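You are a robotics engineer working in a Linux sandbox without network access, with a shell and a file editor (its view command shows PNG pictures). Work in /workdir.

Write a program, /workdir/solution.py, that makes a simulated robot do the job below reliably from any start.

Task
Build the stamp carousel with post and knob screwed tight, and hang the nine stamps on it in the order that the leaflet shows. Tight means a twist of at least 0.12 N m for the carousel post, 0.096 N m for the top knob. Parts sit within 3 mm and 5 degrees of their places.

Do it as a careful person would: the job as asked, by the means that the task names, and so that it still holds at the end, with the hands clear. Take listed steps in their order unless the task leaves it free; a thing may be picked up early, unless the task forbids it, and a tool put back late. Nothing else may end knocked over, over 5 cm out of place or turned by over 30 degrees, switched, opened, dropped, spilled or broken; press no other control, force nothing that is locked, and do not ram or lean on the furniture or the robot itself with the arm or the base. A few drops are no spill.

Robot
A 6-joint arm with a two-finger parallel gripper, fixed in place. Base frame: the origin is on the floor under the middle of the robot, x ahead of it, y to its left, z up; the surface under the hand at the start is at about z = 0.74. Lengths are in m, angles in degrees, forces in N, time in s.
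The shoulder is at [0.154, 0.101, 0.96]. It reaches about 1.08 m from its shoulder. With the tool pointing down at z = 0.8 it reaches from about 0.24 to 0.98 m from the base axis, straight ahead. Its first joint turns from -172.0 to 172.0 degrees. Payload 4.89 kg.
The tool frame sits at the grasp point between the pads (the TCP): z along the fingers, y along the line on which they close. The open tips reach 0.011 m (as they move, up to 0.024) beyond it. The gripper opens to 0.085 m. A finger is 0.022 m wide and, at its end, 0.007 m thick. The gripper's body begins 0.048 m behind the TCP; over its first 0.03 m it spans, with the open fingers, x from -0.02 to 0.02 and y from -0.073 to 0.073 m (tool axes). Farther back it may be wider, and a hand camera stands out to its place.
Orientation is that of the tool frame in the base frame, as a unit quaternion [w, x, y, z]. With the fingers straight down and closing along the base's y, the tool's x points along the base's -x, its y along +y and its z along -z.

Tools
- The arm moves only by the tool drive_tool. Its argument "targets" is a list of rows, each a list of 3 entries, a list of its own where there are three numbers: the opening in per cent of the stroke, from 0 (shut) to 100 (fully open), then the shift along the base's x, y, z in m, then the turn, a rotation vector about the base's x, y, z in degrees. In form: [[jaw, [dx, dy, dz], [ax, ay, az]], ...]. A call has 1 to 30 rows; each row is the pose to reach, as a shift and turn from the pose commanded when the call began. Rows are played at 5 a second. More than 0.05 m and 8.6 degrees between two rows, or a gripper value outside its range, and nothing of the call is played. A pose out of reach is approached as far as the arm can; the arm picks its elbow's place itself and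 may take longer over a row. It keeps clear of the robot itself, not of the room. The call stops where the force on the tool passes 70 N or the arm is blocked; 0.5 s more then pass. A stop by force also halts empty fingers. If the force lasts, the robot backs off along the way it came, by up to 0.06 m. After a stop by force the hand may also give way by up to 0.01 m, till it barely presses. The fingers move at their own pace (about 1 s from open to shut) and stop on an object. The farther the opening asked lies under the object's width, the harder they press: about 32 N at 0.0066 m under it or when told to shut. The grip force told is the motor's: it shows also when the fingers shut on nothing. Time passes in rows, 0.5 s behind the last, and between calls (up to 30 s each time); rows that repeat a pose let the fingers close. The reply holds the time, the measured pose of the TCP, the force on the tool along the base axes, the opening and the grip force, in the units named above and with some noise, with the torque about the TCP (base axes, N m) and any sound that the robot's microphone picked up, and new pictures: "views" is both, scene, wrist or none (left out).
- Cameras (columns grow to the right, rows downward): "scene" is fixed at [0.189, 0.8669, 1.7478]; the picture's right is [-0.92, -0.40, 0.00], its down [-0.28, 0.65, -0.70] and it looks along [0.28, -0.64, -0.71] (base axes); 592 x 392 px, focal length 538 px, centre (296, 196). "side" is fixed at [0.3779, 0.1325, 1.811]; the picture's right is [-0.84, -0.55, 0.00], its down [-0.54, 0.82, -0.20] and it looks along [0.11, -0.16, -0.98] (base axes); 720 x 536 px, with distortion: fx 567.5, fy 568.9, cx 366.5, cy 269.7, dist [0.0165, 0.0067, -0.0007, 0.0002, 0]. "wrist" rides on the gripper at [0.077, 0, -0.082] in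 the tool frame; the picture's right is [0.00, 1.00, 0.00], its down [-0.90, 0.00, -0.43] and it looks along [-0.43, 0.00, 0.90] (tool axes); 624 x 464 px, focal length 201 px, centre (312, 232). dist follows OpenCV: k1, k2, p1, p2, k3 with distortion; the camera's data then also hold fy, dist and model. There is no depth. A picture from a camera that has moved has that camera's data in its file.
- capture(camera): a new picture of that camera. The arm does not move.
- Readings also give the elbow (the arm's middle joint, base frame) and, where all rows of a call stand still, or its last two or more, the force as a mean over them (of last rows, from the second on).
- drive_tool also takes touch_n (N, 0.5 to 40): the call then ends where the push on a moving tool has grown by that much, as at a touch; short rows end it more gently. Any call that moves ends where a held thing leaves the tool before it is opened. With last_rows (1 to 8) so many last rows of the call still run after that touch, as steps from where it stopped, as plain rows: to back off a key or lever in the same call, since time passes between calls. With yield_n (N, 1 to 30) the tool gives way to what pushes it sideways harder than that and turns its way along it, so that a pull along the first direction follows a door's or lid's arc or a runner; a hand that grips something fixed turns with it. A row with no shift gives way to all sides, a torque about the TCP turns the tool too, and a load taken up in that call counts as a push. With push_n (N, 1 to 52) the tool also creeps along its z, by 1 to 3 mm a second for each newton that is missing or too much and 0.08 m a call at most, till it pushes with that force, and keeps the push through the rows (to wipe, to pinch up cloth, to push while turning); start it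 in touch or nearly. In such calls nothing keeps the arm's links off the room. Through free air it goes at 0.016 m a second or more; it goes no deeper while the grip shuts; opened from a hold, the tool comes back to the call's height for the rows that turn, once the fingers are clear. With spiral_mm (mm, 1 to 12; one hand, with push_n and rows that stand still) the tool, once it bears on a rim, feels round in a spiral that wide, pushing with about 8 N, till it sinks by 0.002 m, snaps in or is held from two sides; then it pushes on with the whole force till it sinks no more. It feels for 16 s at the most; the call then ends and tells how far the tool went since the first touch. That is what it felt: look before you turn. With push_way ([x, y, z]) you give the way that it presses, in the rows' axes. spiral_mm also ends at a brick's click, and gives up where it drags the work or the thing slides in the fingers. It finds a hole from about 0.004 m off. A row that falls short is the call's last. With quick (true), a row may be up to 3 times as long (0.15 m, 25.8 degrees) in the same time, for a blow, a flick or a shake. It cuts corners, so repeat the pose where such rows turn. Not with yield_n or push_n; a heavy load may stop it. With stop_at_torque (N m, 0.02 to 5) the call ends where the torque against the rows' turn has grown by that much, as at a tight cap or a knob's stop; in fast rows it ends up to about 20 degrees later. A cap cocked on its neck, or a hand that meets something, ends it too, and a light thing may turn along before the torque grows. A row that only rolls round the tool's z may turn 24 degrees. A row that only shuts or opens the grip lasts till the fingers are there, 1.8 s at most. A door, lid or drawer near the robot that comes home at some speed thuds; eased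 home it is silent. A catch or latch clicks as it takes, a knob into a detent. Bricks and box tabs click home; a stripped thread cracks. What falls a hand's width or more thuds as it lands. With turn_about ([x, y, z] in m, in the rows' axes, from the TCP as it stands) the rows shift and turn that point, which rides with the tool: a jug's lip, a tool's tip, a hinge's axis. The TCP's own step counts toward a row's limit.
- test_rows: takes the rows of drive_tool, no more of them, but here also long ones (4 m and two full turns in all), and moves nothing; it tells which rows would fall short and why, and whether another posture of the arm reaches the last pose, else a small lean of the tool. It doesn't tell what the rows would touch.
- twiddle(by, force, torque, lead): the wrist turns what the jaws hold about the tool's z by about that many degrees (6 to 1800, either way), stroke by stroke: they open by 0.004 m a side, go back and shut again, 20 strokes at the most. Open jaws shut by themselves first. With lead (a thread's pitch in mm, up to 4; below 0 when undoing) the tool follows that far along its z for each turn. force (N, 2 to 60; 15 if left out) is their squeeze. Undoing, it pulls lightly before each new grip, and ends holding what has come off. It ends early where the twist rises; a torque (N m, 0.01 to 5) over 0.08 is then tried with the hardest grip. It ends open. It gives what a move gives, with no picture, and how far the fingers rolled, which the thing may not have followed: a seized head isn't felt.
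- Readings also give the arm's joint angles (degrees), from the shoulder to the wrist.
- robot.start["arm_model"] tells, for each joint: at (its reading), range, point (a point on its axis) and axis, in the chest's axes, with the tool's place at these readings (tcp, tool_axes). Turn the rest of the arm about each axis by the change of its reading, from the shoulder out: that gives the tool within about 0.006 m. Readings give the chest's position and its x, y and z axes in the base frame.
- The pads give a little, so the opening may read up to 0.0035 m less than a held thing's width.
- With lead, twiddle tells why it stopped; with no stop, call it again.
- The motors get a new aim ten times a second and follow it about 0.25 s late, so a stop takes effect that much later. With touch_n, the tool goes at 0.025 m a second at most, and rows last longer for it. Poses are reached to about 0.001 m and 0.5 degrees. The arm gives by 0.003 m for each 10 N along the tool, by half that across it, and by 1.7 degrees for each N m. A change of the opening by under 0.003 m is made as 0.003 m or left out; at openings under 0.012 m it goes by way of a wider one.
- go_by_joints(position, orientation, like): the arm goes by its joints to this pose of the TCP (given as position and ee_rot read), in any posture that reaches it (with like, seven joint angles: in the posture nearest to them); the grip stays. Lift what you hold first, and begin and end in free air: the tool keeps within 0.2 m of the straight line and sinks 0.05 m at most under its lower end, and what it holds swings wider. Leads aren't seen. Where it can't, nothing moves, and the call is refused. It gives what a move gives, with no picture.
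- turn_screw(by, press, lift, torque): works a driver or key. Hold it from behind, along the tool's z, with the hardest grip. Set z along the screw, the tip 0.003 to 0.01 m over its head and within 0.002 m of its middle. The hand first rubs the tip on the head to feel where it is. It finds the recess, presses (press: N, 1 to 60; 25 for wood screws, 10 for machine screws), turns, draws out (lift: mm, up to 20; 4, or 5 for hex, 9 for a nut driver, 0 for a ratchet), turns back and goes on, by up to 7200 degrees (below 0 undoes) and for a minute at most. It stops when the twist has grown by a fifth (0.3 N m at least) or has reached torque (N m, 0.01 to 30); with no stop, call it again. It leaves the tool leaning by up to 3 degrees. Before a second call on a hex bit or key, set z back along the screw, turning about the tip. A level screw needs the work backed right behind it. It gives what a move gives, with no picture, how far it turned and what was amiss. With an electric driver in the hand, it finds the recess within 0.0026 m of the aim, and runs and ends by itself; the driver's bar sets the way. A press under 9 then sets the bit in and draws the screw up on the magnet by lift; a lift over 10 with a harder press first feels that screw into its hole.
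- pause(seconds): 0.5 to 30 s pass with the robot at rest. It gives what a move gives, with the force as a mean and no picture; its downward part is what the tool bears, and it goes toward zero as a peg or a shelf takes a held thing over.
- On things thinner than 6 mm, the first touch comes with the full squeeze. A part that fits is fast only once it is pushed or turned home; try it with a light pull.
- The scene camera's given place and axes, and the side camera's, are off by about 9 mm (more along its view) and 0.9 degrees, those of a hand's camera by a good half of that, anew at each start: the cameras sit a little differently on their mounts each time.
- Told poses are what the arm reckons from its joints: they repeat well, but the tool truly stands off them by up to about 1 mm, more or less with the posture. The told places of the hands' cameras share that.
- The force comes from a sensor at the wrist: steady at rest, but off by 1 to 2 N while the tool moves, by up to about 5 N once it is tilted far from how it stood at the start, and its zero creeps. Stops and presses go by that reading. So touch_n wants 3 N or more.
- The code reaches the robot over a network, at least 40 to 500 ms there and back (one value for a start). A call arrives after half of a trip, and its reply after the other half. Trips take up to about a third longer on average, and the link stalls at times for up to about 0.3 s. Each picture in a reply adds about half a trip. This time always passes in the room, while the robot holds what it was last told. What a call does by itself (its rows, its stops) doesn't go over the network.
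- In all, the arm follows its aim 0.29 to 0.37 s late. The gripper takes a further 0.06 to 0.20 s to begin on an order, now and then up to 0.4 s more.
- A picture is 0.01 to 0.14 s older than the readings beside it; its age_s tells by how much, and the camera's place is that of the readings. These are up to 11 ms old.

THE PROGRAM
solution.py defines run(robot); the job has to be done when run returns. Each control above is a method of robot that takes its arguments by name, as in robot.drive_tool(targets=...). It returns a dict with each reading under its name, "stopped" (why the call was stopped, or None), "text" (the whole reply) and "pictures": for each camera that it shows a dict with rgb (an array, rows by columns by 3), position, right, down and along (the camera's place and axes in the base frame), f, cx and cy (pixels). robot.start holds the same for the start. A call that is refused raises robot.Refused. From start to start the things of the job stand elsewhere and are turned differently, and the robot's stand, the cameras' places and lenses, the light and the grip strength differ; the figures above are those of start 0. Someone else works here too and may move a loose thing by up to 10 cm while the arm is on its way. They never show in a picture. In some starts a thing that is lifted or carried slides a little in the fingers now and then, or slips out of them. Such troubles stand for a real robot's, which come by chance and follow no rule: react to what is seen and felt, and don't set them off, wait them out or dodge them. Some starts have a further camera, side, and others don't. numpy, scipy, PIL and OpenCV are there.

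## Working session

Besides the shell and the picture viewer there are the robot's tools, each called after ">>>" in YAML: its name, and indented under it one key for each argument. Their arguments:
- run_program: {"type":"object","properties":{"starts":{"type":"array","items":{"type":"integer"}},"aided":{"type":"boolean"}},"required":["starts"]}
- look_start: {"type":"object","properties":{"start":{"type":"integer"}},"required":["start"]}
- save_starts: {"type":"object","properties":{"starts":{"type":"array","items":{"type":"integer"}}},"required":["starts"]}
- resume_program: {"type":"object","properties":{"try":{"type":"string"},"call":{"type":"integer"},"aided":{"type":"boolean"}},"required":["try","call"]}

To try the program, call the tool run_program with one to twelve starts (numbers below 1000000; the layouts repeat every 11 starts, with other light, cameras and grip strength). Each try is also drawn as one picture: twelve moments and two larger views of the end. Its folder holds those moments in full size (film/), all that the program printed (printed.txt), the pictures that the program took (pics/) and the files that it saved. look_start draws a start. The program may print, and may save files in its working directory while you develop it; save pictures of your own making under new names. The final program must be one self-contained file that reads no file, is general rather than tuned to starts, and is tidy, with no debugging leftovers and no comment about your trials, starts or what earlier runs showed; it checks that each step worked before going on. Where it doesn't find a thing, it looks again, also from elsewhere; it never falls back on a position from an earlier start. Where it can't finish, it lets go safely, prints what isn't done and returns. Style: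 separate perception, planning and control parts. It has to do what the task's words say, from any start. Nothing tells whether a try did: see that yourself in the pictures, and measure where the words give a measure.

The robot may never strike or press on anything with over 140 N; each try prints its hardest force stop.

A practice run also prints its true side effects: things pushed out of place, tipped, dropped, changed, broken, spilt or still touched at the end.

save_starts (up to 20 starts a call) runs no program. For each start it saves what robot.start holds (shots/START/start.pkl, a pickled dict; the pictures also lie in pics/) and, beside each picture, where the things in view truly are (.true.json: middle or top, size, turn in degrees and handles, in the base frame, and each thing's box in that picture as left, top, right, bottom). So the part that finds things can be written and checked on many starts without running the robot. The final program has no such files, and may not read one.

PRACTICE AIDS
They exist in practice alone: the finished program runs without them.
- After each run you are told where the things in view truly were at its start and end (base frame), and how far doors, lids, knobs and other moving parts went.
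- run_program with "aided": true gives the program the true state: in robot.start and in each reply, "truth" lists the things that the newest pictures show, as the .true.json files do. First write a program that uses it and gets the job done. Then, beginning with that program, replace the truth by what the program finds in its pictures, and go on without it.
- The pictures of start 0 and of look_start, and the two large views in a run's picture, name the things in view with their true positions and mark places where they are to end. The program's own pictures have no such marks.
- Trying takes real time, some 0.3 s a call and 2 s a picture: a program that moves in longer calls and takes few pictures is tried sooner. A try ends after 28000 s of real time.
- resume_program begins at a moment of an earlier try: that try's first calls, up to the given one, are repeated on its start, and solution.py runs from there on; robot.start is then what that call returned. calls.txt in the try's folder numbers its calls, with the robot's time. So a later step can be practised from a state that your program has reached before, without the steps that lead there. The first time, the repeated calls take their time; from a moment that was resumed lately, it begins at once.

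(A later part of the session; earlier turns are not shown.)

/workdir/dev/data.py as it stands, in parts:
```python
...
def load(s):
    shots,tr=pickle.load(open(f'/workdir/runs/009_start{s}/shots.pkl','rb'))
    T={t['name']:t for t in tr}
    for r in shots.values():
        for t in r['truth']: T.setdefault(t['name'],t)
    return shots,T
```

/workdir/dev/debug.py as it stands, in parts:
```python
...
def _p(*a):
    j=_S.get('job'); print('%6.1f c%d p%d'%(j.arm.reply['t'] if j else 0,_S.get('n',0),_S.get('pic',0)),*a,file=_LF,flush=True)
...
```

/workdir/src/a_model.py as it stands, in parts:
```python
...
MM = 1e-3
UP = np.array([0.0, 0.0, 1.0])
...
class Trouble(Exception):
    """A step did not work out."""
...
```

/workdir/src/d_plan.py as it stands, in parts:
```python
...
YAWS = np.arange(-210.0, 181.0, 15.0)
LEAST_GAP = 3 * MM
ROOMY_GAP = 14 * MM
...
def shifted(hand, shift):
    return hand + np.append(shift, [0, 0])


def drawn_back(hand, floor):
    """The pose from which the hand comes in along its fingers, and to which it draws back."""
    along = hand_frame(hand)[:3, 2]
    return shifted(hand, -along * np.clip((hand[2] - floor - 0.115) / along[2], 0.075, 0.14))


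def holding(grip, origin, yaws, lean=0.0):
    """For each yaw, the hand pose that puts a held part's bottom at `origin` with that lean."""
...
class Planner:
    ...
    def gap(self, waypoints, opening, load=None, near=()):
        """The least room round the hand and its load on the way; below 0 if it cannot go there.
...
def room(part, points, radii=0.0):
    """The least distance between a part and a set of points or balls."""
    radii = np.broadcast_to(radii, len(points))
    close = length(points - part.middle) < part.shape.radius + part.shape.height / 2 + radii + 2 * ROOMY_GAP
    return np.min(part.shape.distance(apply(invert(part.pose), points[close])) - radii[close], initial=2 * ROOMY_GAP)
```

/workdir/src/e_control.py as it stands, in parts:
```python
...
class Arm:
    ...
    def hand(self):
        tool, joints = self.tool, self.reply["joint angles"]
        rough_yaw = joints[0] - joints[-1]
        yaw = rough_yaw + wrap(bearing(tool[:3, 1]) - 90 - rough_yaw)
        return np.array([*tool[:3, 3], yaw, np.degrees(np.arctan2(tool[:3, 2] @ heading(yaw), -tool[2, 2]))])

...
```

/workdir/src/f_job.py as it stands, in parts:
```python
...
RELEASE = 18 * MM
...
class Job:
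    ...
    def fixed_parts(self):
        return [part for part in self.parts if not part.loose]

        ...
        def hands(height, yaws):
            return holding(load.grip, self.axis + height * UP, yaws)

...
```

```bash
cd /workdir && cat src/d_plan.py src/e_control.py
```

```text
# ======================================================================================
# Planning
# ======================================================================================

YAWS = np.arange(-210.0, 181.0, 15.0)
LEAST_GAP = 3 * MM
ROOMY_GAP = 14 * MM
CEILING = 0.34
CARRY_HEIGHT = 0.085


class Reach:
    """The arm's kinematics in its working posture, from the model that the robot gives."""

    def __init__(self, start):
        model = start["arm_model"]
        points, side = np.array(model["point"]), np.array(model["axis"][1])
        self.shoulder = points[0] + start["chest position"]
        self.upper_arm, self.forearm = (length(np.cross(points[b] - points[a], side)) for a, b in ((1, 3), (3, 4)))
        self.offset = (points[5] - points[0]) @ side
        self.wrist = length(points[6] - points[5])
        self.hand = length(model["tcp"] - points[6])
        self.limits = np.array(model["range"])[[0, 1, 3, 4, 5, 6]] + np.outer([10, 5, 14, 8, 0, 5], [1, -1])
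        self.limits[4] = 25, 155

    def links(self, hands):
        """Points along wrist and forearm for each hand pose, or None if one is out of reach."""
        frames = hand_frame(hands)
        across, along = frames[:, :3, 0], frames[:, :3, 2]
        outer = frames[:, :3, 3] - self.hand * along - self.shoulder
        swing = bearing(outer) - np.degrees(np.arcsin(np.minimum(self.offset / length(outer[:, :2]), 1)))
        ahead, side = heading(swing), heading(swing + 90)
        back = unit(np.cross(side, along))
        inner = outer + self.wrist * back
        out, high = (inner * ahead).sum(1), inner[:, 2]
        bend = np.arccos(np.clip((out ** 2 + high ** 2 - self.upper_arm ** 2 - self.forearm ** 2)
                                 / (2 * self.upper_arm * self.forearm), -1, 1))
        lift = np.arctan2(out, high) - np.arctan2(self.forearm * np.sin(bend), self.upper_arm + self.forearm * np.cos(bend))
        nod = lift + bend + np.arctan2((along * ahead).sum(1), -along[:, 2])
        roll = np.degrees(np.arctan2((np.cross(back, across) * along).sum(1), (back * across).sum(1)))
        roll = swing - hands[:, 3] + wrap(roll - swing + hands[:, 3])
        joints = np.stack([swing, *np.degrees([lift, bend, nod, np.arccos((side * along).sum(1))]), roll], 1)
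        if np.any((joints < self.limits[:, 0]) | (joints > self.limits[:, 1])):
            return None
        elbow = self.upper_arm * (np.sin(lift)[:, None] * ahead + np.cos(lift)[:, None] * UP)
        end = inner - self.offset * side
        return self.shoulder + np.stack([outer, inner, end, 0.7 * end + 0.3 * elbow], 1)


@functools.lru_cache(None)
def hand_points(opening):
    """Points over the hand and its camera in the tool frame, and the radius round each."""
    boxes = [[[[(x, y, z) for x in xs] for y in ys] for z in zs]
             for xs, ys, zs in (((60, 100), (-14, 14), (-75, -115)), ((-55, -30), (-20, 20), (-83, -125)))]
    blends = [np.linspace([1, 0], [0, 1], count) for count in (4, 2, 3)]
    points = np.einsum("ai,bj,ck,nijkx->nabcx", *blends, np.vstack([hand_blocks(opening), np.array(boxes) * MM]))
    points = np.unique(points.reshape(-1, 3).round(4), axis=0)
    body = np.outer(np.arange(-0.09, -0.22, -0.025), UP)
    return np.vstack([points, body]), np.concatenate([np.zeros(len(points)), np.full(len(body), 0.04)])


def between(waypoints, step, turn):
    """Hand poses along straight lines through the waypoints, the first one left out."""
    poses = []
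    for start, end in zip(waypoints, waypoints[1:]):
        change = end - start
        count = int(np.ceil(max(length(change[:3]) / step, length(change[3:]) / turn, 1)))
        poses.extend(np.linspace(start, end, count + 1)[1:])
    return np.array(poses)


def shifted(hand, shift):
    return hand + np.append(shift, [0, 0])


def drawn_back(hand, floor):
    """The pose from which the hand comes in along its fingers, and to which it draws back."""
    along = hand_frame(hand)[:3, 2]
    return shifted(hand, -along * np.clip((hand[2] - floor - 0.115) / along[2], 0.075, 0.14))


def holding(grip, origin, yaws, lean=0.0):
    """For each yaw, the hand pose that puts a held part's bottom at `origin` with that lean."""
    hands = np.zeros((len(yaws), 5))
    hands[:, 3] = yaws
    hands[:, 4] = wrap(180 + np.degrees(np.arctan2(grip[0, 2], grip[2, 2])) - lean)
    hands[:, :3] = origin - (hand_frame(hands) @ grip)[:, :3, 3]
    return hands


def centred(grip, height):
    """The grip once the pads have brought the part's axis midway between them."""
    lean = np.degrees(np.arctan2(grip[0, 2], grip[2, 2]))
    leaning = frame((grip[:3, 3] + height * grip[:3, 2]) * [1, 0, 1], 0, lean)
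    return leaning @ frame(-height * UP, bearing(leaning[:3, :3].T @ grip[:3, 0]))


@dataclass
class Load:
    """A part in the hand: its frame in the tool's, and the opening that holds it."""
    part: Part
    grip: np.ndarray
    width: float


@dataclass
class Grasp:
    """Where the hand takes a part, how wide it comes, and how high on the part it closes."""
    hand: np.ndarray
    opening: float
    height: float
    load: Load


class Planner:
    """Chooses grasps, set-down places and routes that keep clear of all that is known."""

    def __init__(self, reach, bench, parts, axis):
        self.reach, self.bench, self.parts, self.axis = reach, bench, parts, axis

    def gap(self, waypoints, opening, load=None, near=()):
        """The least room round the hand and its load on the way; below 0 if it cannot go there.

        The table and the parts in `near` may be come close to; the load may end or begin on them.
        """
        hands = np.vstack([waypoints[0], *between(waypoints, 15 * MM, 8)])
        links = self.reach.links(hands)
        if links is None:
            return -np.inf
        frames = hand_frame(hands)
        points, radii = hand_points(round(opening, 3))
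        points = np.concatenate([apply(frames, points), links], 1).reshape(-1, 3)
        radii = np.tile(np.append(radii, np.full(links.shape[1], 0.062)), len(hands))
        carried = apply(frames @ load.grip, load.part.shape.skin) if load else np.zeros((1, 0, 3))
        ends, carried = carried[[0, -1]].reshape(-1, 3), carried.reshape(-1, 3)
        gaps = [np.min(self.bench.clearance(points) - radii) + 0.75 * ROOMY_GAP,
                np.min(self.bench.clearance(carried), initial=1.0) + ROOMY_GAP]
        for part in self.parts:
            if part.pose is None or (load and part is load.part):
                continue
            allowance = 5 * MM if part in near else 0.0
            gaps.append(room(part, points, radii) + allowance)
            if not (allowance and room(part, ends) < LEAST_GAP):
                gaps.append(room(part, carried) + allowance)
        return min(gaps)

    def route(self, start, goal, opening, load=None):
        """Waypoints that rise, cross as low as is safe and come down on the goal."""
        floor, known = self.bench.height, [part for part in self.parts if part.pose is not None]
        near, hang = [part for part in known if not part.loose], 0.03
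        if load:
            skins = [apply(hand_frame(hand) @ load.grip, load.part.shape.skin) for hand in (start, goal)]
            near += [part for part in known if room(part, skins[0]) < LEAST_GAP]
            hang = max(hand[2] - skin[:, 2].min() for hand, skin in zip((start, goal), skins))
        heights = np.append(np.arange(floor + CARRY_HEIGHT + hang, floor + CEILING, 0.035), floor + CEILING)
        sideways = unit(np.cross(goal[:3] - start[:3], UP))
        outwards = unit((start[:3] - self.axis) * [1, 1, 0])
        best, best_gap = None, LEAST_GAP
        for departure in ([start], [start] + [shifted(start, 3 * MM * UP + out * outwards) for out in (0, 0.06)]):
            for height in heights:
                first, last = (shifted(hand, max(height - hand[2], 0) * UP) for hand in (departure[-1], goal))
                if min(self.gap(way, opening, load, near) for way in (departure + [first], [last, goal])) < 0:
                    continue
                detours = [[shifted((first + last) / 2, side * sideways)] for side in (0.07, -0.07, 0.15, -0.15)]
                for via in [[]] + detours:
                    gap = self.gap([first, *via, last], opening, load)
                    if gap > best_gap:
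                        best, best_gap = departure[1:] + [first, *via, last, goal], gap
                    if gap > ROOMY_GAP:
                        return best
            if best:
                return best
        raise Trouble("there is no free way for the hand")

    def grasps(self, part, pitches, handy_yaws):
        """The free ways to take a part at these pitches, the better ones first."""
        shape, lean = part.shape, lean_of(part.pose)
        lying = 30 < lean < 150
        yaws = bearing(part.pose[:3, 2]) + np.arange(-360, 361, 180) if lying else YAWS
        options = []
        for (height, bite, width), pitch, yaw in itertools.product(shape.grips[-1:] if lying else shape.grips[:1], pitches, yaws):
            point = part.pose[:3, 3] + height * part.pose[:3, 2]
            floor = part.pose[2, 3] + Disc.PLATE if isinstance(shape, Disc) else self.bench.surface(point[None])[0]
            slant = np.radians(abs(pitch))
            bite = min(bite, (point[2] - floor - 1.5 * MM - 11 * MM * np.sin(slant)) / np.cos(slant))
            hand = np.array([*point, yaw, pitch])
            hand = shifted(hand, (bite - finger_tip(width)) * hand_frame(hand)[:3, 2])
            load = Load(part, invert(hand_frame(hand)) @ part.pose, width)
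            for spare in (22 * MM, 12 * MM):
                gap = self.gap([drawn_back(hand, self.bench.height), hand], width + spare, near=[part])
                if gap > LEAST_GAP:
                    cost = np.abs(yaw - np.array(handy_yaws)).sum() / 120 + abs(pitch) / 15 - 400 * min(gap, ROOMY_GAP) - 100 * spare
                    options.append((cost, Grasp(hand, width + spare, height, load)))
                if gap > ROOMY_GAP / 2:
                    break
        return [grasp for _, grasp in sorted(options, key=lambda option: option[0])]

    def set_down(self, load, hand, lean):
        """A hand pose that sets the load down in the open at that lean, or None."""
        shape, axis = load.part.shape, self.axis
        lean = min((lean, -lean), key=lambda signed: abs(holding(load.grip, UP, [0], signed)[0, 4]))
        extent = shape.radius + abs(np.sin(np.radians(lean))) * shape.height / 2
        spots = self.bench.places(15 * MM)
        spots = spots[(self.bench.inset(spots) > extent + 5 * MM) & (length(spots - axis) > 0.15 + extent)]
        others = [part for part in self.parts if part.pose is not None and part is not load.part]
        space = np.min([part.shape.distance(apply(invert(part.pose), spots + 0.01 * UP)) for part in others], 0) - extent
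        costs = length(spots - hand[:3]) - 8 * np.minimum(space, 0.05) + 3 * np.maximum(spots[:, 0] - axis[0] - 0.05, 0)
        best, best_cost = None, np.inf
        for index in [i for i in np.argsort(costs) if space[i] > 12 * MM][:60:3]:
            for placed in holding(load.grip, spots[index] + shape.rest_height(abs(lean)) * UP, YAWS[::2], lean):
                if abs(placed[4]) > 72:
                    return None
                placed = shifted(placed, -np.sin(np.radians(lean)) * shape.height / 2 * heading(placed[3]))
                cost = costs[index] + abs(placed[3] - hand[3]) / 2000
                if cost - 20 * ROOMY_GAP < best_cost:
                    gap = self.gap([shifted(placed, 0.06 * UP), placed, drawn_back(placed, self.bench.height)], load.width + 18 * MM, load)
                    if gap > 2 * LEAST_GAP and cost - 20 * min(gap, ROOMY_GAP) < best_cost:
                        best, best_cost = placed, cost - 20 * min(gap, ROOMY_GAP)
        return best

    def restaging(self, part, hand):
        """A grasp and a lean to set the part down at: upright if it can be, else a step towards it."""
        lean = lean_of(part.pose)
        if lean < 30:
            tries = [(pitches, 0) for pitches in ((0,), (-20, 20), (-35, 35), (-55, -70))]
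        elif lean < 150:
            tries = [(np.array([-1, 1]) * (lean / 2 - less), 0) for less in (0, 8)] + [((0, -15, 15), lean), ((-35, 35), lean)]
        else:
            tries = [((-45, 45), 90), ((0, -20, 20), 180)]
        for pitches, new_lean in tries:
            for grasp in self.grasps(part, pitches, [hand[3]])[:4]:
                if self.set_down(grasp.load, grasp.hand, new_lean) is not None:
                    return grasp, new_lean
        raise Trouble("there is no room to take it")

    def best_of(self, ways, costs, opening, load=None, near=()):
        """Of several lists of waypoints, the one that is free and costs least."""
        gaps = np.array([self.gap(way, opening, load, near) for way in ways])
        if gaps.max() < LEAST_GAP:
            raise Trouble("something is in the way")
        return ways[np.argmin(np.where(gaps >= LEAST_GAP, costs - 300 * np.clip(gaps, 0, ROOMY_GAP), np.inf))]


def room(part, points, radii=0.0):
    """The least distance between a part and a set of points or balls."""
    radii = np.broadcast_to(radii, len(points))
    close = length(points - part.middle) < part.shape.radius + part.shape.height / 2 + radii + 2 * ROOMY_GAP
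    return np.min(part.shape.distance(apply(invert(part.pose), points[close])) - radii[close], initial=2 * ROOMY_GAP)


# ======================================================================================
# Control
# ======================================================================================

class Arm:
    """Moves the hand, keeps the latest readings and watches over what it holds."""

    ROWS_PER_CALL = 20

    def __init__(self, robot, sight):
        self.robot, self.sight, self.reply = robot, sight, robot.start
        self.opening = STROKE
        self.load = None

    @property
    def tool(self):
        return tool_frame(self.reply)

    @property
    def hand(self):
        tool, joints = self.tool, self.reply["joint angles"]
        rough_yaw = joints[0] - joints[-1]
        yaw = rough_yaw + wrap(bearing(tool[:3, 1]) - 90 - rough_yaw)
        return np.array([*tool[:3, 3], yaw, np.degrees(np.arctan2(tool[:3, 2] @ heading(yaw), -tool[2, 2]))])

    @property
    def load_pose(self):
        return self.tool @ self.load.grip

    def _call(self, control, **arguments):
        try:
            self.reply = getattr(self.robot, control)(**arguments)
        except self.robot.Refused as refusal:
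            raise Trouble(f"the robot refused: {refusal}") from refusal
        stopped = self.reply["stopped"] or ""
        if self.load and ("left the tool" in stopped or self.reply["width"] < self.load.width - 6 * MM):
            self.load = None
            raise Trouble("it slipped out of the fingers")
        return stopped

    def _row(self, shift=(0, 0, 0), turn=(0, 0, 0)):
        return [float(100 * self.opening / STROKE), [float(v) for v in shift], [float(v) for v in turn]]

    def _play(self, hands, **options):
        """Plays the poses as rows. Returns why it was stopped, or an empty text."""
        for first in range(0, len(hands), self.ROWS_PER_CALL):
            tool, frames = self.tool, hand_frame(hands[first:first + self.ROWS_PER_CALL])
            turns = Rotation.from_matrix(frames[:, :3, :3] @ tool[:3, :3].T).as_rotvec(degrees=True)
            rows = [self._row(shift, turn) for shift, turn in zip(frames[:, :3, 3] - tool[:3, 3], turns)]
            stopped = self._call("drive_tool", targets=rows + rows[-1:], **options)
            if stopped:
                return stopped
        return ""

    def move(self, waypoints, step=0.035):
        """Goes through free air, pausing at each corner so as not to cut it."""
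        hands, here = [], self.hand
        for waypoint in waypoints:
            if waypoint is waypoints[-1] or np.any(np.abs(waypoint - here) > [MM, MM, MM, 0.5, 0.5]):
                hands += [*between([here, waypoint], step, 7.5), waypoint, waypoint]
                here = waypoint
        stopped = self._play(np.array(hands[:-1]))
        if stopped or length(self.hand[:3] - here[:3]) > 5 * MM:
            raise Trouble(f"the hand did not get to its goal: {stopped}")

    def trim(self, goal):
        """Sets the hand exactly on a pose that it is already close to."""
        for _ in range(3):
            if np.all(np.abs(goal - self.hand) < [0.25 * MM, 0.25 * MM, MM, 0.4, 0.25]):
                return
            self.move([goal], 0.02)

    def feel(self, goal, force=4.0, step=4 * MM):
        """Goes slowly to the goal or up to a touch. Returns whether it touched."""
        return bool(self._play(between([self.hand, goal], step, 3), touch_n=force))

    def wriggle_down(self, width):
        """Feels round in a spiral, pressing lightly downwards, until the load sinks."""
        self._call("drive_tool", targets=[self._row()] * 3, push_n=6, push_way=[0, 0, -1], spiral_mm=width / MM)

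    def set_opening(self, opening):
        """Opens or shuts the fingers in place. Returns the width between them."""
        self.load, self.opening = None, min(opening, STROKE)
        self._call("drive_tool", targets=[self._row()] * 3)
        return self.reply["width"]

    def look(self):
        self._call("drive_tool", targets=[self._row()], views="wrist")
        return View(self.reply, self.sight)

    def screw_in(self, lead, torque):
        """Turns what it holds clockwise until that gets hard. Returns whether it did."""
        self.load = None
        for _ in range(4):
            stopped = self._call("twiddle", by=1800, force=20, torque=torque, lead=lead)
            self.opening = self.reply["width"]
            if stopped:
                return True
        return False

    def twist(self):
        """The mean torque about the vertical."""
        readings = []
        for _ in range(5):
            self._call("pause", seconds=0.5)
            readings.append(self.reply["wrist_torque"][2])
        return np.mean(readings)

    def wrench(self, point, angle, torque):
        """Turns clockwise about the vertical through a point, up to a torque. Returns the torque reached."""
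        before = self.twist()
        rows = [self._row(turn=(0, 0, -turned)) for turned in np.linspace(0, angle, 31)[1:]]
        self._call("drive_tool", targets=rows, turn_about=(point - self.hand[:3]).tolist(), stop_at_torque=torque)
        return abs(self.twist() - before)
```

```bash
cd /workdir && cat src/f_job.py
```

```text
# ======================================================================================
# The job
# ======================================================================================

# From the leaflet: the stamps of each disc in the order of hanging, each with the number of its
# keyhole, counted anticlockwise from the one that faces the reader.
LOWER_STAMPS = {"blue": 4, "green": 3, "yellow": 2, "orange": 1, "red": 0}
UPPER_STAMPS = {"white": 3, "teal": 2, "purple": 1, "pink": 0}
FIRST_KEYHOLE = 180.0

# Heights over the board in the finished carousel.
STUD_TOP = 30 * MM
POST_SEAT = 22 * MM
POST_TOP = POST_SEAT + POST.height
LARGE_DISC_SEAT = POST_SEAT + 60 * MM
SPACER_SEAT = LARGE_DISC_SEAT + LARGE_DISC.height
SMALL_DISC_SEAT = SPACER_SEAT + SPACER.height
KNOB_SEAT = SMALL_DISC_SEAT + SMALL_DISC.height + 0.5 * MM
STAMP_HANG = 46.5 * MM

POST_LEAD, POST_THREAD = 1.25, 5 * MM
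KNOB_LEAD, KNOB_THREAD = 1.0, 6.5 * MM
TIGHT = 0.25
RELEASE = 18 * MM
CLEAR_RADIUS = 0.115
TRIES = 6


class Job:
    """The steps of the leaflet, each checked and tried again where it fails."""

    def __init__(self, robot):
        self.sight = Sight(np.eye(4))
        self.arm = Arm(robot, self.sight)
        self.reach = Reach(robot.start)
        self.foot = Part("foot", FOOT, "black", loose=False)
        self.post = Part("post", POST, "mirror")
        self.large_disc = Part("large disc", LARGE_DISC, "white")
        self.small_disc = Part("small disc", SMALL_DISC, "white")
        self.spacer = Part("spacer", SPACER, "black")
        self.knob = Part("knob", KNOB, "black")
        self.stamps = {colour: Part(f"{colour} stamp", STAMP, colour) for colour in [*LOWER_STAMPS, *UPPER_STAMPS]}
        self.parts = [self.foot, self.large_disc, self.small_disc, *self.stamps.values(), self.spacer, self.knob, self.post]
        self.scene = self.planner = self.axis = None
        self.steps = [(self.post, self.mount_post), (self.large_disc, self.mount_large_disc)]
        self.steps += [(self.stamps[colour], self.hang) for colour in LOWER_STAMPS]
        self.steps += [(self.spacer, self.mount_spacer), (self.small_disc, self.mount_small_disc), (self.knob, self.mount_knob)]
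        self.steps += [(self.stamps[colour], self.hang) for colour in UPPER_STAMPS]
        self.done = set()

    # ---- Getting to know the place ----

    def find_the_board(self):
        """Goes over the board until it sees all of it. Returns the view and the board."""
        high = TABLE_HEIGHT + 0.32
        view = View(self.arm.reply, self.sight)
        elsewhere = [(0.55, 0.0), (0.5, 0.35), (0.5, -0.35), (0.75, 0.0)]
        for _ in range(8):
            board = find_board(view)
            if board is None and not elsewhere:
                break
            spot = elsewhere.pop(0) if board is None else board[1].mean(0) - (0.03, 0)
            hand = self.arm.hand
            if board is not None and length(hand[:3] - (*spot, high)) < 0.04:
                return view, board
            self.arm.move([shifted(hand, max(high - hand[2], 0) * UP), np.array([*spot, high, 0, 0])], 0.045)
            view = self.arm.look()
        raise Trouble("the work board was not found")

    def look_from(self, centre, stations):
        """Views from hand poses given about a point, all of them above every part."""
        views = []
        for station in stations:
            hand = shifted(np.array(station, float), centre)
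            if self.reach.links(hand[None]) is not None:
                here = self.arm.hand
                self.arm.move([shifted(here, max(centre[2] + 0.23 - here[2], 0) * UP), hand], 0.045)
                views.append(self.arm.look())
        return views

    def survey(self):
        """Calibrates the camera on board and foot, then finds all parts."""
        overview, (colour, corners) = self.find_the_board()
        self.sight.palette = Palette(colour)
        bench = Bench(corners, TABLE_HEIGHT + BOARD_THICKNESS)
        self.foot.pose, rating = search([overview], self.foot, [], bench.places(6 * MM, bench.centre, 0.35))
        if rating < Scene.FOUND:
            raise Trouble("the carousel's foot was not found")
        centre = self.foot.pose[:3, 3].copy()
        around = self.look_from(centre, [(0, -0.26, 0.27, 0, 0), (0.04, -0.03, 0.26, 0, 28),
                                         (0, 0.26, 0.27, 0, 0), (-0.03, 0, 0.26, 0, -25)])
        turning = self.look_from(centre, [(0, 0, 0.23, yaw, 0) for yaw in (120, 30, -60, -150)])
        views, edges = [overview, *around, *turning], bench.edges()
        height, support = calibrate(self.sight, views, [self.foot, *edges], bench.height, [6 * MM] * 3 + [0.7] * 3)
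        if support < 0.4:
            raise Trouble("the camera could not be calibrated")
        # Turning about the tool's own axis is free of the arm's errors, so it has the last word.
        calibrate(self.sight, turning, [self.foot, *edges], height, [2 * MM, 2 * MM, 1e-6, 0.3, 0.3, 1e-3])
        bench = Bench(corners_of(edges), height)
        bench.survey(views)
        self.axis = self.foot.pose[:3, 3].copy()
        self.scene, self.planner = Scene(bench, self.parts), Planner(self.reach, bench, self.parts, self.axis)
        self.scene.review(views)
        if self.scene.lost():
            self.look_round()
        if self.post.pose is not None and lean_of(self.post.pose) < 30:
            self.parts.append(Part("peg", PEG, "wood", self.post.pose.copy(), loose=False))

    def look_round(self):
        """Looks over the whole table, and again from other sides while a part is missing."""
        views = []
        for stations in ([(0, -0.25, 0.28, 0, 0), (0, 0.25, 0.28, 0, 0)],
                         [(0.02, 0.12, 0.27, 90, 0), (0.02, -0.12, 0.27, -90, 0)],
                         [(0.05, -0.3, 0.25, -150, 0), (0.05, 0, 0.28, -170, 0), (-0.14, 0, 0.25, 0, 15), (0.05, 0.3, 0.25, 130, 0)]):
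            views += self.look_from(self.axis, stations)
            self.scene.review(views)
            if not self.scene.lost():
                return

    # ---- Taking and setting down ----

    def travel(self, goal, opening=None):
        load = self.arm.load
        widest = load.width if load else max(opening or 0, self.arm.opening)
        waypoints = self.planner.route(self.arm.hand, goal, widest, load)
        if opening is not None:
            self.arm.opening = opening
        self.arm.move(waypoints, 0.03 if load else 0.045)

    def approach(self, part, choose):
        """Brings the hand before a part and looks, until the part is where the grasp expects it.

        choose() gives the grasp for the part's pose as it is then known, and what is to follow.
        """
        views = []
        for _ in range(8):
            if part.pose is None:
                self.look_round()
                views = []
            if part.pose is None:
                raise Trouble("it was not found")
            grasp, sequel = choose()
            hover = drawn_back(grasp.hand, self.axis[2])
            if views and np.all(np.abs(hover - self.arm.hand) < [0.015, 0.015, 0.015, 16, 6]):
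                self.arm.opening = grasp.opening
                self.arm.trim(hover)
                return grasp, sequel
            self.travel(hover, grasp.opening)
            view, believed, missing = self.arm.look(), part.middle, self.scene.lost()
            self.scene.review([view], believed, skip=part)
            part.pose = self.scene.find(part, [view], believed, 0.17)
            unmoved = part.pose is not None and length(part.middle - believed) < 0.012
            views = views + [view] if unmoved else [view]
            if len(views) > 1:
                part.pose = self.scene.find(part, views, believed, 0.06)
            if any(other not in missing for other in self.scene.lost()):
                self.look_round()
                views = []
        raise Trouble("it could not be made out for sure")

    def take(self, grasp):
        arm, load = self.arm, grasp.load
        hover = arm.hand
        if arm.feel(grasp.hand, 5.0, 5 * MM):
            if length(arm.hand[:3] - grasp.hand[:3]) > 3 * MM:
                arm.move([hover], 0.02)
                raise Trouble("the fingers met something on the way")
            arm.move([shifted(arm.hand, 2.5 * MM * UP)])
        grip = centred(invert(arm.tool) @ load.part.pose, grasp.height)
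        if not -4.5 * MM < arm.set_opening(0) - load.width < 3 * MM:
            arm.set_opening(grasp.opening)
            arm.move([hover], 0.02)
            raise Trouble("the fingers did not close on it")
        arm.load, load.part.pose = Load(load.part, grip, load.width), None

    def check_grip(self):
        """Looks how the load lies in the fingers now."""
        load = self.arm.load
        grip, rating = fit_grip(self.arm.look(), load.part, load.grip)
        if rating < 0.6:
            raise Trouble("it does not lie in the fingers as it should")
        load.grip = grip

    def let_go(self):
        """Opens the fingers, draws back and looks at what it left."""
        arm = self.arm
        arm.set_opening((arm.load.width if arm.load else arm.reply["width"] - 8 * MM) + RELEASE)
        arm.move([drawn_back(arm.hand, self.axis[2])], 0.02)
        return arm.look()

    def set_down(self, lean):
        """Sets the load down in the open at that lean."""
        arm, load = self.arm, self.arm.load
        placed = self.planner.set_down(load, arm.hand, lean)
        if placed is None:
            raise Trouble("there is no room to set it down")
        due = hand_frame(placed) @ load.grip
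        self.travel(shifted(placed, 0.025 * UP))
        self.check_grip()
        signed_lean = np.copysign(lean, due[:3, 2] @ heading(placed[3]))
        placed = holding(load.grip, due[:3, 3], [placed[3]], signed_lean)[0]
        arm.move([shifted(placed, 0.015 * UP)], 0.02)
        arm.feel(shifted(placed, -8 * MM * UP), 3.5, 2.5 * MM)
        load.part.pose = due
        load.part.pose = self.scene.find(load.part, [self.let_go()], due[:3, 3], 0.12)

    def restage(self, part):
        """Moves a part into the open, and stands it up or brings it nearer to that."""
        grasp, lean = self.approach(part, lambda: self.planner.restaging(part, self.arm.hand))
        self.take(grasp)
        self.set_down(lean)

    def fetch(self, part, pitch=0, then_yaw=0):
        """Takes a part as mounting needs it, standing it up or moving it first where it must."""
        def choose():
            if lean_of(part.pose) < 30:
                for grasp in self.planner.grasps(part, [pitch], [self.arm.hand[3]] * 2 + [then_yaw])[:1]:
                    return grasp, None
            return self.planner.restaging(part, self.arm.hand)

        for _ in range(5):
            grasp, lean = self.approach(part, choose)
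            self.take(grasp)
            if lean is None:
                return
            self.set_down(lean)
        raise Trouble("it could not be stood up")

    def clear_away(self, in_the_way):
        """Moves the loose parts that are in the way into the open."""
        for _ in range(len(self.parts)):
            blockers = [part for part in self.parts if part.loose and part.pose is not None and in_the_way(part)]
            if not blockers:
                return
            self.restage(min(blockers, key=lambda part: length(part.middle - self.arm.hand[:3])))

    # ---- Mounting ----

    def fixed_parts(self):
        return [part for part in self.parts if not part.loose]

    def slip_on(self, entry, seat, tolerance=np.inf):
        """Lowers the load over the stud or rod, whose top is at `entry`, until it rests at `seat`."""
        arm, load, shape = self.arm, self.arm.load, self.arm.load.part.shape

        def hands(height, yaws):
            return holding(load.grip, self.axis + height * UP, yaws)

        def lined_up(near_yaw):
            if not isinstance(shape, Disc):
                return near_yaw
            spin = bearing((hand_frame(hands(0, [near_yaw])[0]) @ load.grip)[:3, 0])
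            return near_yaw + wrap(FIRST_KEYHOLE - spin, shape.slot_pitch)

        yaws = np.unique([round(lined_up(yaw), 1) for yaw in YAWS])
        ways = [[above, seated, drawn_back(seated, self.axis[2])]
                for above, seated in zip(hands(entry + 0.018, yaws), hands(seat, yaws))]
        costs = (np.abs(yaws - arm.hand[3]) + np.abs(yaws)) / 120
        above = self.planner.best_of(ways, costs, load.width + RELEASE, load, self.fixed_parts())[0]
        self.travel(above)
        self.check_grip()
        yaw = lined_up(above[3])
        start, seated = hands(entry + 0.010, [yaw])[0], hands(seat, [yaw])[0]
        if length(seated[:2] - self.axis[:2]) > tolerance or abs(seated[4] - above[4]) > 1500 * tolerance:
            raise Trouble("it has shifted in the fingers")
        if self.planner.gap([start, seated], load.width, load, self.fixed_parts()) < 0:
            raise Trouble("it has shifted too far in the fingers")
        arm.trim(start)
        for width in (2 * MM, 3 * MM, 4 * MM, None):
            arm.feel(shifted(arm.hand, (seated[2] - 5 * MM - arm.hand[2]) * UP))
            if arm.hand[2] > seated[2] + 1.8 * MM:
                self.check_grip()
            if arm.load_pose[2, 3] < self.axis[2] + seat + 1.8 * MM:
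                return
            if width:
                arm.wriggle_down(width)
        raise Trouble("it does not go down")

    def confirm(self, part, view, due):
        """Checks that a part that was let go sits at its due pose."""
        for _ in range(2):
            pose, rating = self.scene.measure([view], part, due)
            if rating > 0.6 and length(pose[:3, 3] - due[:3, 3]) < 3 * MM:
                part.pose = frame(due[:3, 3], bearing(pose[:3, 0]))
                return
            view = self.look_from(due[:3, 3] * [1, 1, 0] + self.axis[2] * UP, [(0, 0, 0.27, wrap(self.arm.hand[3] + 90, 270), 0)])[0]
        part.pose, part.loose = None, True
        raise Trouble("it is not seen in its place")

    def leave_at(self, part, seat):
        part.pose, part.loose = frame(self.axis + seat * UP, FIRST_KEYHOLE), False
        self.confirm(part, self.let_go(), part.pose)

    def mount_post(self, post):
        if post.loose:
            self.clear_away(lambda part: part is not post and room(part, self.axis[None] + ring(0.03, 0.04)) < 0.02)
            self.fetch(post)
            self.slip_on(STUD_TOP, POST_SEAT + POST_THREAD, tolerance=1.5 * MM)
            if not self.arm.screw_in(POST_LEAD, 0.15):
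                raise Trouble("its thread does not catch")
            self.leave_at(post, POST_SEAT)
        self.tighten_post()

    def tighten_post(self):
        """The thin rod slips in the fingers, so the last turn is made on the thick sleeve."""
        arm, point, swing = self.arm, self.axis + (POST_SEAT + 0.051) * UP, 30.0

        def on_sleeve(yaw):
            hand = np.array([*point, yaw, 38.0])
            return shifted(hand, -12 * MM * hand_frame(hand)[:3, 2])

        ways = [[drawn_back(on_sleeve(yaw), self.axis[2]), on_sleeve(yaw), on_sleeve(yaw - swing),
                 drawn_back(on_sleeve(yaw - swing), self.axis[2])] for yaw in YAWS]
        hover, start, _, _ = self.planner.best_of(ways, np.abs(YAWS - swing / 2) / 60, 0.04, near=[self.post])
        self.travel(hover, 0.04)
        arm.trim(hover)
        torque = 0.0
        for _ in range(4):
            if arm.feel(start, 5.0, 5 * MM):
                break
            arm.set_opening(0)
            torque = arm.wrench(point, swing, TIGHT)
            arm.set_opening(0.04)
            if torque > 0.7 * TIGHT:
                break
        arm.move([drawn_back(arm.hand, self.axis[2])], 0.02)
        if torque < 0.14:
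            raise Trouble("it is not tight")

    def mount_large_disc(self, disc):
        def under_the_disc(part):
            radii = length((apply(part.pose, part.shape.skin) - self.axis)[:, :2])
            return not isinstance(part.shape, Disc) and radii.min() < CLEAR_RADIUS

        self.clear_away(under_the_disc)
        self.fetch(disc, pitch=-32, then_yaw=-90)
        self.slip_on(POST_TOP, LARGE_DISC_SEAT)
        self.leave_at(disc, LARGE_DISC_SEAT)

    def mount_spacer(self, spacer):
        self.fetch(spacer)
        self.slip_on(POST_TOP, SPACER_SEAT)
        self.leave_at(spacer, SPACER_SEAT)

    def mount_small_disc(self, disc):
        self.fetch(disc)
        self.slip_on(POST_TOP, SMALL_DISC_SEAT)
        self.leave_at(disc, SMALL_DISC_SEAT)

    def mount_knob(self, knob):
        self.fetch(knob)
        self.slip_on(POST_TOP, KNOB_SEAT + KNOB_THREAD, tolerance=2 * MM)
        if not self.arm.screw_in(KNOB_LEAD, TIGHT):
            raise Trouble("its thread does not catch")
        self.leave_at(knob, KNOB_SEAT)
        self.measure_discs(self.look_from(self.axis, [(-0.02, 0, 0.3, 0, 0)]))

    def measure_discs(self, views):
        """Follows the discs' turning, which carries their stamps along."""
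        for disc in (self.large_disc, self.small_disc):
            if not disc.loose:
                pose, rating = self.scene.measure(views, disc, disc.pose)
                if rating > 0.6:
                    disc.pose = frame(disc.pose[:3, 3], bearing(pose[:3, 0]))
        for stamp in self.stamps.values():
            if not stamp.loose:
                stamp.pose = frame(self.keyhole(stamp)[1])

    def keyhole(self, stamp):
        """A stamp's disc, where its bottom is when it hangs, and the way out of its keyhole."""
        disc, plan = (self.large_disc, LOWER_STAMPS) if stamp.colour in LOWER_STAMPS else (self.small_disc, UPPER_STAMPS)
        outwards = heading(bearing(disc.pose[:3, 0]) + plan[stamp.colour] * disc.shape.slot_pitch)
        return disc, disc.pose[:3, 3] + disc.shape.slot_radius * outwards + (Disc.PLATE - STAMP_HANG) * UP, outwards

    def hang(self, stamp):
        """Slides a stamp's neck in through its slot and lowers its head into the keyhole."""
        arm = self.arm
        disc, seat, outwards = self.keyhole(stamp)
        raised = seat + 11.5 * MM * UP
        outside = raised + 0.039 * outwards
        lane = np.linspace(outside, raised, 5)
        facing = bearing(outwards) - 180
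        self.clear_away(lambda part: part is not stamp and room(part, lane, STAMP.radius) < 8 * MM)
        self.fetch(stamp, then_yaw=wrap(facing))
        load = arm.load
        yaws = facing + np.add.outer([-360, -180, 0, 180, 360], [-20, -10, 0, 10, 20]).ravel()
        ways = [list(way) for way in zip(*(holding(load.grip, spot, yaws) for spot in (outside, raised, seat)))]
        costs = np.abs(wrap(yaws - facing, 180)) / 15 + np.abs(yaws - arm.hand[3]) / 180
        yaw = self.planner.best_of(ways, costs, load.width + RELEASE, load, self.fixed_parts())[0][3]
        self.travel(holding(load.grip, outside, [yaw])[0])
        self.check_grip()
        before, inside, seated = (holding(load.grip, spot, [yaw])[0] for spot in (outside, raised, seat))
        if self.planner.gap([before, inside, seated], load.width, load, self.fixed_parts()) < 2 * MM:
            raise Trouble("it has shifted too far in the fingers")
        arm.trim(before)
        if arm.feel(inside, 4.0, 3 * MM) and length(arm.hand[:3] - inside[:3]) > 2 * MM:
            arm.move([before], 0.01)
            raise Trouble("it does not go into its slot")
        arm.feel(shifted(seated, -2 * MM * UP), 3.0, 2 * MM)
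        stamp.pose, stamp.loose = frame(seat), False
        view = self.let_go()
        self.measure_discs([view])
        self.confirm(stamp, view, stamp.pose)

    # ---- The whole ----

    def recover(self):
        """Frees the hand and takes stock after a step has failed."""
        for lean in (0, 90, None):
            try:
                if self.arm.load and lean is not None:
                    self.set_down(lean)
                    continue
                if self.arm.load or self.arm.reply["width"] < 0.03:
                    self.arm.set_opening(0.045)
                break
            except Trouble as trouble:
                print(f"While setting down: {trouble}.")
        self.look_round()
        if not self.large_disc.loose:
            self.measure_discs(self.look_from(self.axis, [(-0.02, 0, 0.3, 0, 0)]))

    def attempt(self, part, step):
        for _ in range(TRIES):
            try:
                step(part)
                self.done.add(part)
                return
            except Trouble as trouble:
                print(f"{part.name}: {trouble}.")
                self.recover()

    def build(self):
        for part, step in self.steps:
            self.attempt(part, step)
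            if part not in self.done and part.shape is not STAMP:
                return
        views = self.look_from(self.axis, [(0, 0, 0.3, -90, 0), (0, 0, 0.3, 90, 0)])
        self.measure_discs(views)
        for stamp in self.stamps.values():
            if stamp in self.done and self.scene.shows(views, stamp) is False:
                self.done.remove(stamp)

    def withdraw(self):
        hand = self.arm.hand
        high = shifted(hand, max(TABLE_HEIGHT + 0.32 - hand[2], 0) * UP)
        self.arm.move([high, shifted(high, (-0.12, 0, 0))])


def run(robot):
    job = Job(robot)
    for stage in ((job.survey, job.build), (job.withdraw,)):
        try:
            for action in stage:
                action()
        except Trouble as trouble:
            print(f"Stopped: {trouble}.")
    left = [part.name for part, _ in job.steps if part not in job.done]
    print(f"Not done: {', '.join(left)}." if left else "The carousel is built and all nine stamps hang on it.")
```

```bash
cd /workdir && cat dev/debug.py dev/build.sh dev/load.py; ls dev
```

```text
# ---- dev instrumentation ----
import pickle, traceback, time as _time
_LOG=[]; _S={}
_TN={'foot':'carousel foot','post':'carousel post','large disc':'large slotted disc','small disc':'small slotted disc','spacer':'spacer tube','knob':'top knob'}
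_LF=open('log.txt','w')
def _p(*a):
    j=_S.get('job'); print('%6.1f c%d p%d'%(j.arm.reply['t'] if j else 0,_S.get('n',0),_S.get('pic',0)),*a,file=_LF,flush=True)
def _truth(name):
    t=_S.get('truth',{}).get(_TN.get(name,name.split()[0]+' wooden stamp')); return t
def _err(part,pose):
    t=_truth(part.name)
    if pose is None: return 'None'+(f" true {t['centre']} {t['tilt']}" if t else '')
    m=pose[:3,3]+pose[:3,2]*part.shape.height/2
    return f"{m.round(4).tolist()} lean {lean_of(pose):.1f}"+(f" spin {wrap(bearing(pose[:3,0])-180,part.shape.slot_pitch):.1f}" if isinstance(part.shape,Disc) else '')+(f" ERR {((m-t['centre'])*1e3).round(1).tolist()} tilt {t['tilt']} yaw {t['yaw']}" if t else '')
def _wrap(cls,name,after=None,before=None):
    f=cls[name] if isinstance(cls,dict) else getattr(cls,name)
    def g(*a,**k):
        b=before(*a,**k) if before else None
        t0=_time.process_time(); r=f(*a,**k); dt=_time.process_time()-t0
        if after: after(r,*a,**k)
        if dt>4 and name in('route','restaging','grasps','find'): _p('slow',name,round(dt,1))
        return r
    if isinstance(cls,dict): cls[name]=g
    else: setattr(cls,name,g)
_call0=Arm._call
def _call(self,control,**k):
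    old=self.reply; held=self.load.part.name if self.load else None
    try: return _call0(self,control,**k)
    finally:
        r=self.reply; _S['n']=_S.get('n',0)+1
        if r is not old:
            if r.get('pictures'):
                _S['pic']=_S.get('pic',0)+1
                _S['truth']={t['name']:t for t in r.get('truth',[])}
                q={a:b for a,b in r.items() if a not in('pictures','text')}; q['pictures']={'wrist':{a:b for a,b in r['pictures']['wrist'].items() if a!='rgb'}}
                j=_S['job']; _LOG.append((q,[(p.name,None if p.pose is None else p.pose.copy(),p.loose) for p in j.parts],self.load and (self.load.part.name,self.load.grip.copy())))
            extra=[l for l in r['text'].split('\n') if any(w in l for w in('sound','thud','click','crack','heard'))]
            if r['stopped'] or control=='twiddle' or extra or 'spiral_mm' in k: _p('  ',control,held,r['position'],r['ft_force'],r['width'],(r['stopped'] or '')[:60],r.get('fingers rolled',''),extra,r['text'].split('\n')[-1][:200] if 'spiral_mm' in k else '')
Arm._call=_call
_wrap(globals(),'search',lambda r,v,part,o,pl:(r[1]>0.7 or len(pl)>9000) and _p(' search',part.name,len(v),'%.2f'%r[1],_err(part,r[0])))
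def _grip(r,v,part,e):
    d=r[0]; th=lambda g:np.degrees(np.arctan2(g[0,2],g[2,2])); h=part.shape.grips[0,0]; pt=lambda g:g[:3,3]+h*g[:3,2]
    _p(' grip',part.name,'%.2f'%r[1],'d',((pt(d)-pt(e))*1e3).round(1).tolist(),'th %.1f'%wrap(th(d)-th(e)),'w',v.opening,_err(part,v.tool@d))
_wrap(globals(),'fit_grip',_grip)
_wrap(globals(),'calibrate',lambda r,s,*a:_p('calibrate',np.round(r,4),(s.mount[:3,3]*1e3).round(2),Rotation.from_matrix(s.mount[:3,:3]).as_rotvec(degrees=True).round(2),_err(a[1][0],a[1][0].pose)))
_wrap(Scene,'measure',lambda r,s,v,part,pose:_p(' measure',part.name,'%.2f'%r[1],((r[0]-pose)[:3,3]*1e3).round(1).tolist(),_err(part,r[0])))
_wrap(Job,'take',lambda r,s,g:_p(' took',g.load.part.name,g.hand.round(3).tolist(),'off',((s.arm.hand-g.hand)[:3]*1e3).round(1).tolist(),s.arm.reply['width'],s.arm.reply['ft_force']))
_wrap(Job,'set_down',before=lambda s,lean:_p(' set_down',s.arm.load.part.name,lean))
_wrap(Job,'attempt',before=lambda s,part,step:_p('==',part.name))
_wrap(Job,'recover',before=lambda s:_p('RECOVER',traceback.format_exc().strip().split('\n')[-1]))
_wrap(Job,'look_round',before=lambda s:_p('LOOK_ROUND',[p.name for p in s.scene.lost()]))
_wrap(Job,'slip_on',lambda r,s,e,seat,**k:_p(' seated',((s.arm.load_pose[:3,3]-s.axis-seat*UP)*1e3).round(1).tolist(),s.arm.hand.round(3).tolist()))
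_wrap(Arm,'wrench',lambda r,s,*a:_p(' wrench %.3f'%r,s.hand.round(3).tolist()))
for _n in('route','restaging','grasps'): _wrap(Planner,_n)
_wrap(Job,'__init__',lambda r,s,robot:_S.update(job=s))
_run0=run
def run(robot):
    try: _run0(robot)
    except Exception:
        _p(traceback.format_exc()); print(traceback.format_exc()[-700:])
    finally:
        j=_S['job']; _p('END')
        pickle.dump((_LOG,j.sight.mount,j.sight.palette and j.sight.palette.board_colour,j.scene and j.scene.bench.__dict__,{k:v for k,v in robot.start.items() if k!='pictures'}),open('log.pkl','wb'))
#!/bin/sh
cd /workdir; cat src/[a-z]_*.py > solution.py
[ "$1" = final ] || cat dev/debug.py >> solution.py
[ -n "$2" ] && cat "$2" >> solution.py
python3 -m py_compile solution.py && wc -l solution.py
import sys,pickle,time,glob; sys.path.insert(0,'/workdir/dev')
from PIL import Image
for f in sorted(glob.glob('/workdir/src/[a-z]_*.py')): exec(compile(open(f).read(),f,'exec'))
def draw(v,ps,sc=4,crop=None):
    im=cv2.resize(v.image.clip(0,255).astype('u1'),None,fx=sc,fy=sc,interpolation=cv2.INTER_CUBIC)
    for p in ps:
        pts,px,n=visible_outline(v,p.shape,p.pose,v.cover([q for q in ps if q is not p]))
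        for q in px: cv2.circle(im,tuple(np.round((q+0.5)*sc-0.5).astype(int).tolist()),1 if sc>2 else 0,(255,0,255),-1)
    if crop: im=im[crop[1]*sc:crop[3]*sc,crop[0]*sc:crop[2]*sc]
    return im
def sheet(ims,cols,out='/workdir/viz/a.png'):
    h=max(i.shape[0] for i in ims); w=max(i.shape[1] for i in ims)
    ims=[np.pad(i,((0,h-i.shape[0]),(0,w-i.shape[1]),(0,0))) for i in ims]
    while len(ims)%cols: ims.append(np.zeros_like(ims[0]))
    Image.fromarray(np.vstack([np.hstack(ims[k:k+cols]) for k in range(0,len(ims),cols)])).save(out)
TN={'foot':'carousel foot','post':'carousel post','large disc':'large slotted disc','small disc':'small slotted disc','spacer':'spacer tube','knob':'top knob'}
def tname(n): return TN.get(n,n.split()[0]+' wooden stamp')
build.sh
cal.pkl
col.pkl
data.py
debug.py
e1.py
e2.py
e3.py
e4.py
e5.py
e6.py
e7.py
he0.npy
lib0.py
load.py
m11.pkl
prep.pkl
show.py
t1.py
t2.py
t3.py
t4.py
t5.py
t6.py
t7.py
t8.py
vis0.py
```

```bash
cd /workdir && python3 - <<'EOF'
import re
p='src/d_plan.py'; s=open(p).read()
s=s.replace("CARRY_HEIGHT = 0.085\n","CARRY_HEIGHT = 0.085\nRELEASE = 18 * MM\n")
s=s.replace('''    def route(self, start, goal, opening, load=None):''','''    def delivery_gap(self, waypoints, load, near=()):
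        """The least room when the load is brought that way and let go, and the hand draws back."""
        leaving = [waypoints[-1], drawn_back(waypoints[-1], self.bench.height)]
        return min(self.gap(waypoints, load.width, load, near), self.gap(leaving, load.width + RELEASE, near=near))

    def route(self, start, goal, opening, load=None):''')
s=s.replace('''gap = self.gap([shifted(placed, 0.06 * UP), placed, drawn_back(placed, self.bench.height)], load.width + 18 * MM, load)''','''gap = self.delivery_gap([shifted(placed, 0.06 * UP), placed], load)''')
i=s.index("    def best_of("); j=s.index("def room(")
s=s[:i].rstrip()+'''


def best_of(ways, gaps, costs):
    """Of several ways, the one that is free and costs least."""
    gaps = np.array(gaps)
    if gaps.max() < LEAST_GAP:
        raise Trouble("something is in the way")
    return ways[np.argmin(np.where(gaps >= LEAST_GAP, costs - 300 * np.clip(gaps, 0, ROOMY_GAP), np.inf))]


'''+s[j:]
open(p,'w').write(s)
p='src/f_job.py'; s=open(p).read()
s=s.replace("RELEASE = 18 * MM\n","")
s=s.replace('''        ways = [[above, seated, drawn_back(seated, self.axis[2])]
                for above, seated in zip(hands(entry + 0.018, yaws), hands(seat, yaws))]
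        costs = (np.abs(yaws - arm.hand[3]) + np.abs(yaws)) / 120
        above = self.planner.best_of(ways, costs, load.width + RELEASE, load, self.fixed_parts())[0]
''','''        ways = list(zip(hands(entry + 0.018, yaws), hands(seat, yaws)))
        gaps = [self.planner.delivery_gap(way, load, self.fixed_parts()) for way in ways]
        above, _ = best_of(ways, gaps, (np.abs(yaws - arm.hand[3]) + np.abs(yaws)) / 120)
''')
s=s.replace('''        hover, start, _, _ = self.planner.best_of(ways, np.abs(YAWS - swing / 2) / 60, 0.04, near=[self.post])
''','''        gaps = [self.planner.gap(way, 0.04, near=[self.post]) for way in ways]
        hover, start, _, _ = best_of(ways, gaps, np.abs(YAWS - swing / 2) / 60)
''')
s=s.replace('''        ways = [list(way) for way in zip(*(holding(load.grip, spot, yaws) for spot in (outside, raised, seat)))]
''','''        ways = list(zip(*(holding(load.grip, spot, yaws) for spot in (outside, raised, seat))))
        gaps = [self.planner.delivery_gap(way, load, self.fixed_parts()) for way in ways]
''')
s=s.replace('''        yaw = self.planner.best_of(ways, costs, load.width + RELEASE, load, self.fixed_parts())[0][3]
''','''        yaw = best_of(yaws, gaps, costs)
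''')
open(p,'w').write(s)
p='dev/debug.py'; s=open(p).read()
s=s.replace("_p('RECOVER',traceback.format_exc().strip().split('\\n')[-1])","_p('RECOVER',traceback.format_exc().strip().split('\\n')[-1],[f.name for f in traceback.extract_tb(__import__('sys').exc_info()[2]) if f.name!='g'][1:])")
open(p,'w').write(s)
EOF
sh dev/build.sh
```

```text
1716 solution.py
```

>>> run_program:
  starts: [0]
  aided: true

```text
start 0: the program ran to its end; ended at 1945 s after 801 calls; force stops 0; side effects: none; picture: runs/012_start0/film.png
truly, at the start (base frame, m): spacer tube middle [0.712, 0.092, 0.781], turned -90.0 degrees; large slotted disc middle [0.633, 0.202, 0.756], turned -90.0 degrees; red wooden stamp middle [0.557, -0.108, 0.78], turned 58.0 degrees; orange wooden stamp middle [0.497, 0.116, 0.78], turned 59.0 degrees; yellow wooden stamp middle [0.703, -0.398, 0.753], turned 177.0 degrees; green wooden stamp middle [0.494, 0.282, 0.78], turned -44.0 degrees; blue wooden stamp middle [0.44, 0.064, 0.78], turned -35.0 degrees; small slotted disc middle [0.637, -0.223, 0.756], turned -90.0 degrees; pink wooden stamp middle [0.517, 0.221, 0.78], turned 25.0 degrees; purple wooden stamp middle [0.467, -0.27, 0.78], turned -5.0 degrees; teal wooden stamp middle [0.499, -0.078, 0.78], turned -98.0 degrees; white wooden stamp middle [0.435, 0.35, 0.78], turned -32.0 degrees; carousel post middle [0.692, -0.113, 0.835], turned -90.0 degrees; top knob middle [0.653, -0.371, 0.753], turned -159.0 degrees; carousel foot middle [0.597, 0.002, 0.761], turned -90.0 degrees; green work board middle [0.587, 0.002, 0.748], turned -90.0 degrees
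truly, at the end (base frame, m): spacer tube middle [0.597, 0.002, 0.883], turned -74.0 degrees; large slotted disc middle [0.598, 0.003, 0.838], turned -18.0 degrees; red wooden stamp middle [0.527, 0.002, 0.819], turned -32.0 degrees; orange wooden stamp middle [0.575, -0.065, 0.819], turned 104.0 degrees; yellow wooden stamp middle [0.646, 0.202, 0.759], turned 179.0 degrees; green wooden stamp middle [0.654, 0.043, 0.819], turned -113.0 degrees; blue wooden stamp middle [0.576, 0.069, 0.819], turned -106.0 degrees; small slotted disc middle [0.597, 0.002, 0.928], turned 0.0 degrees; pink wooden stamp middle [0.55, 0.002, 0.909], turned 115.0 degrees; purple wooden stamp middle [0.597, -0.045, 0.909], turned -95.0 degrees; teal wooden stamp middle [0.643, 0.002, 0.909], turned -24.0 degrees; white wooden stamp middle [0.597, 0.048, 0.909], turned -124.0 degrees; carousel post middle [0.597, 0.002, 0.857], turned -91.0 degrees; top knob middle [0.597, 0.002, 0.952], turned -162.0 degrees; carousel foot middle [0.597, 0.002, 0.761], turned -90.0 degrees; green work board middle [0.587, 0.002, 0.748], turned -90.0 degrees
post: the fingers did not close on it.
yellow stamp: it could not be stood up.
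yellow stamp: it could not be stood up.
yellow stamp: it could not be stood up.
yellow stamp: it could not be stood up.
yellow stamp: it could not be stood up.
yellow stamp: it could not be stood up.
Not done: yellow stamp.
```

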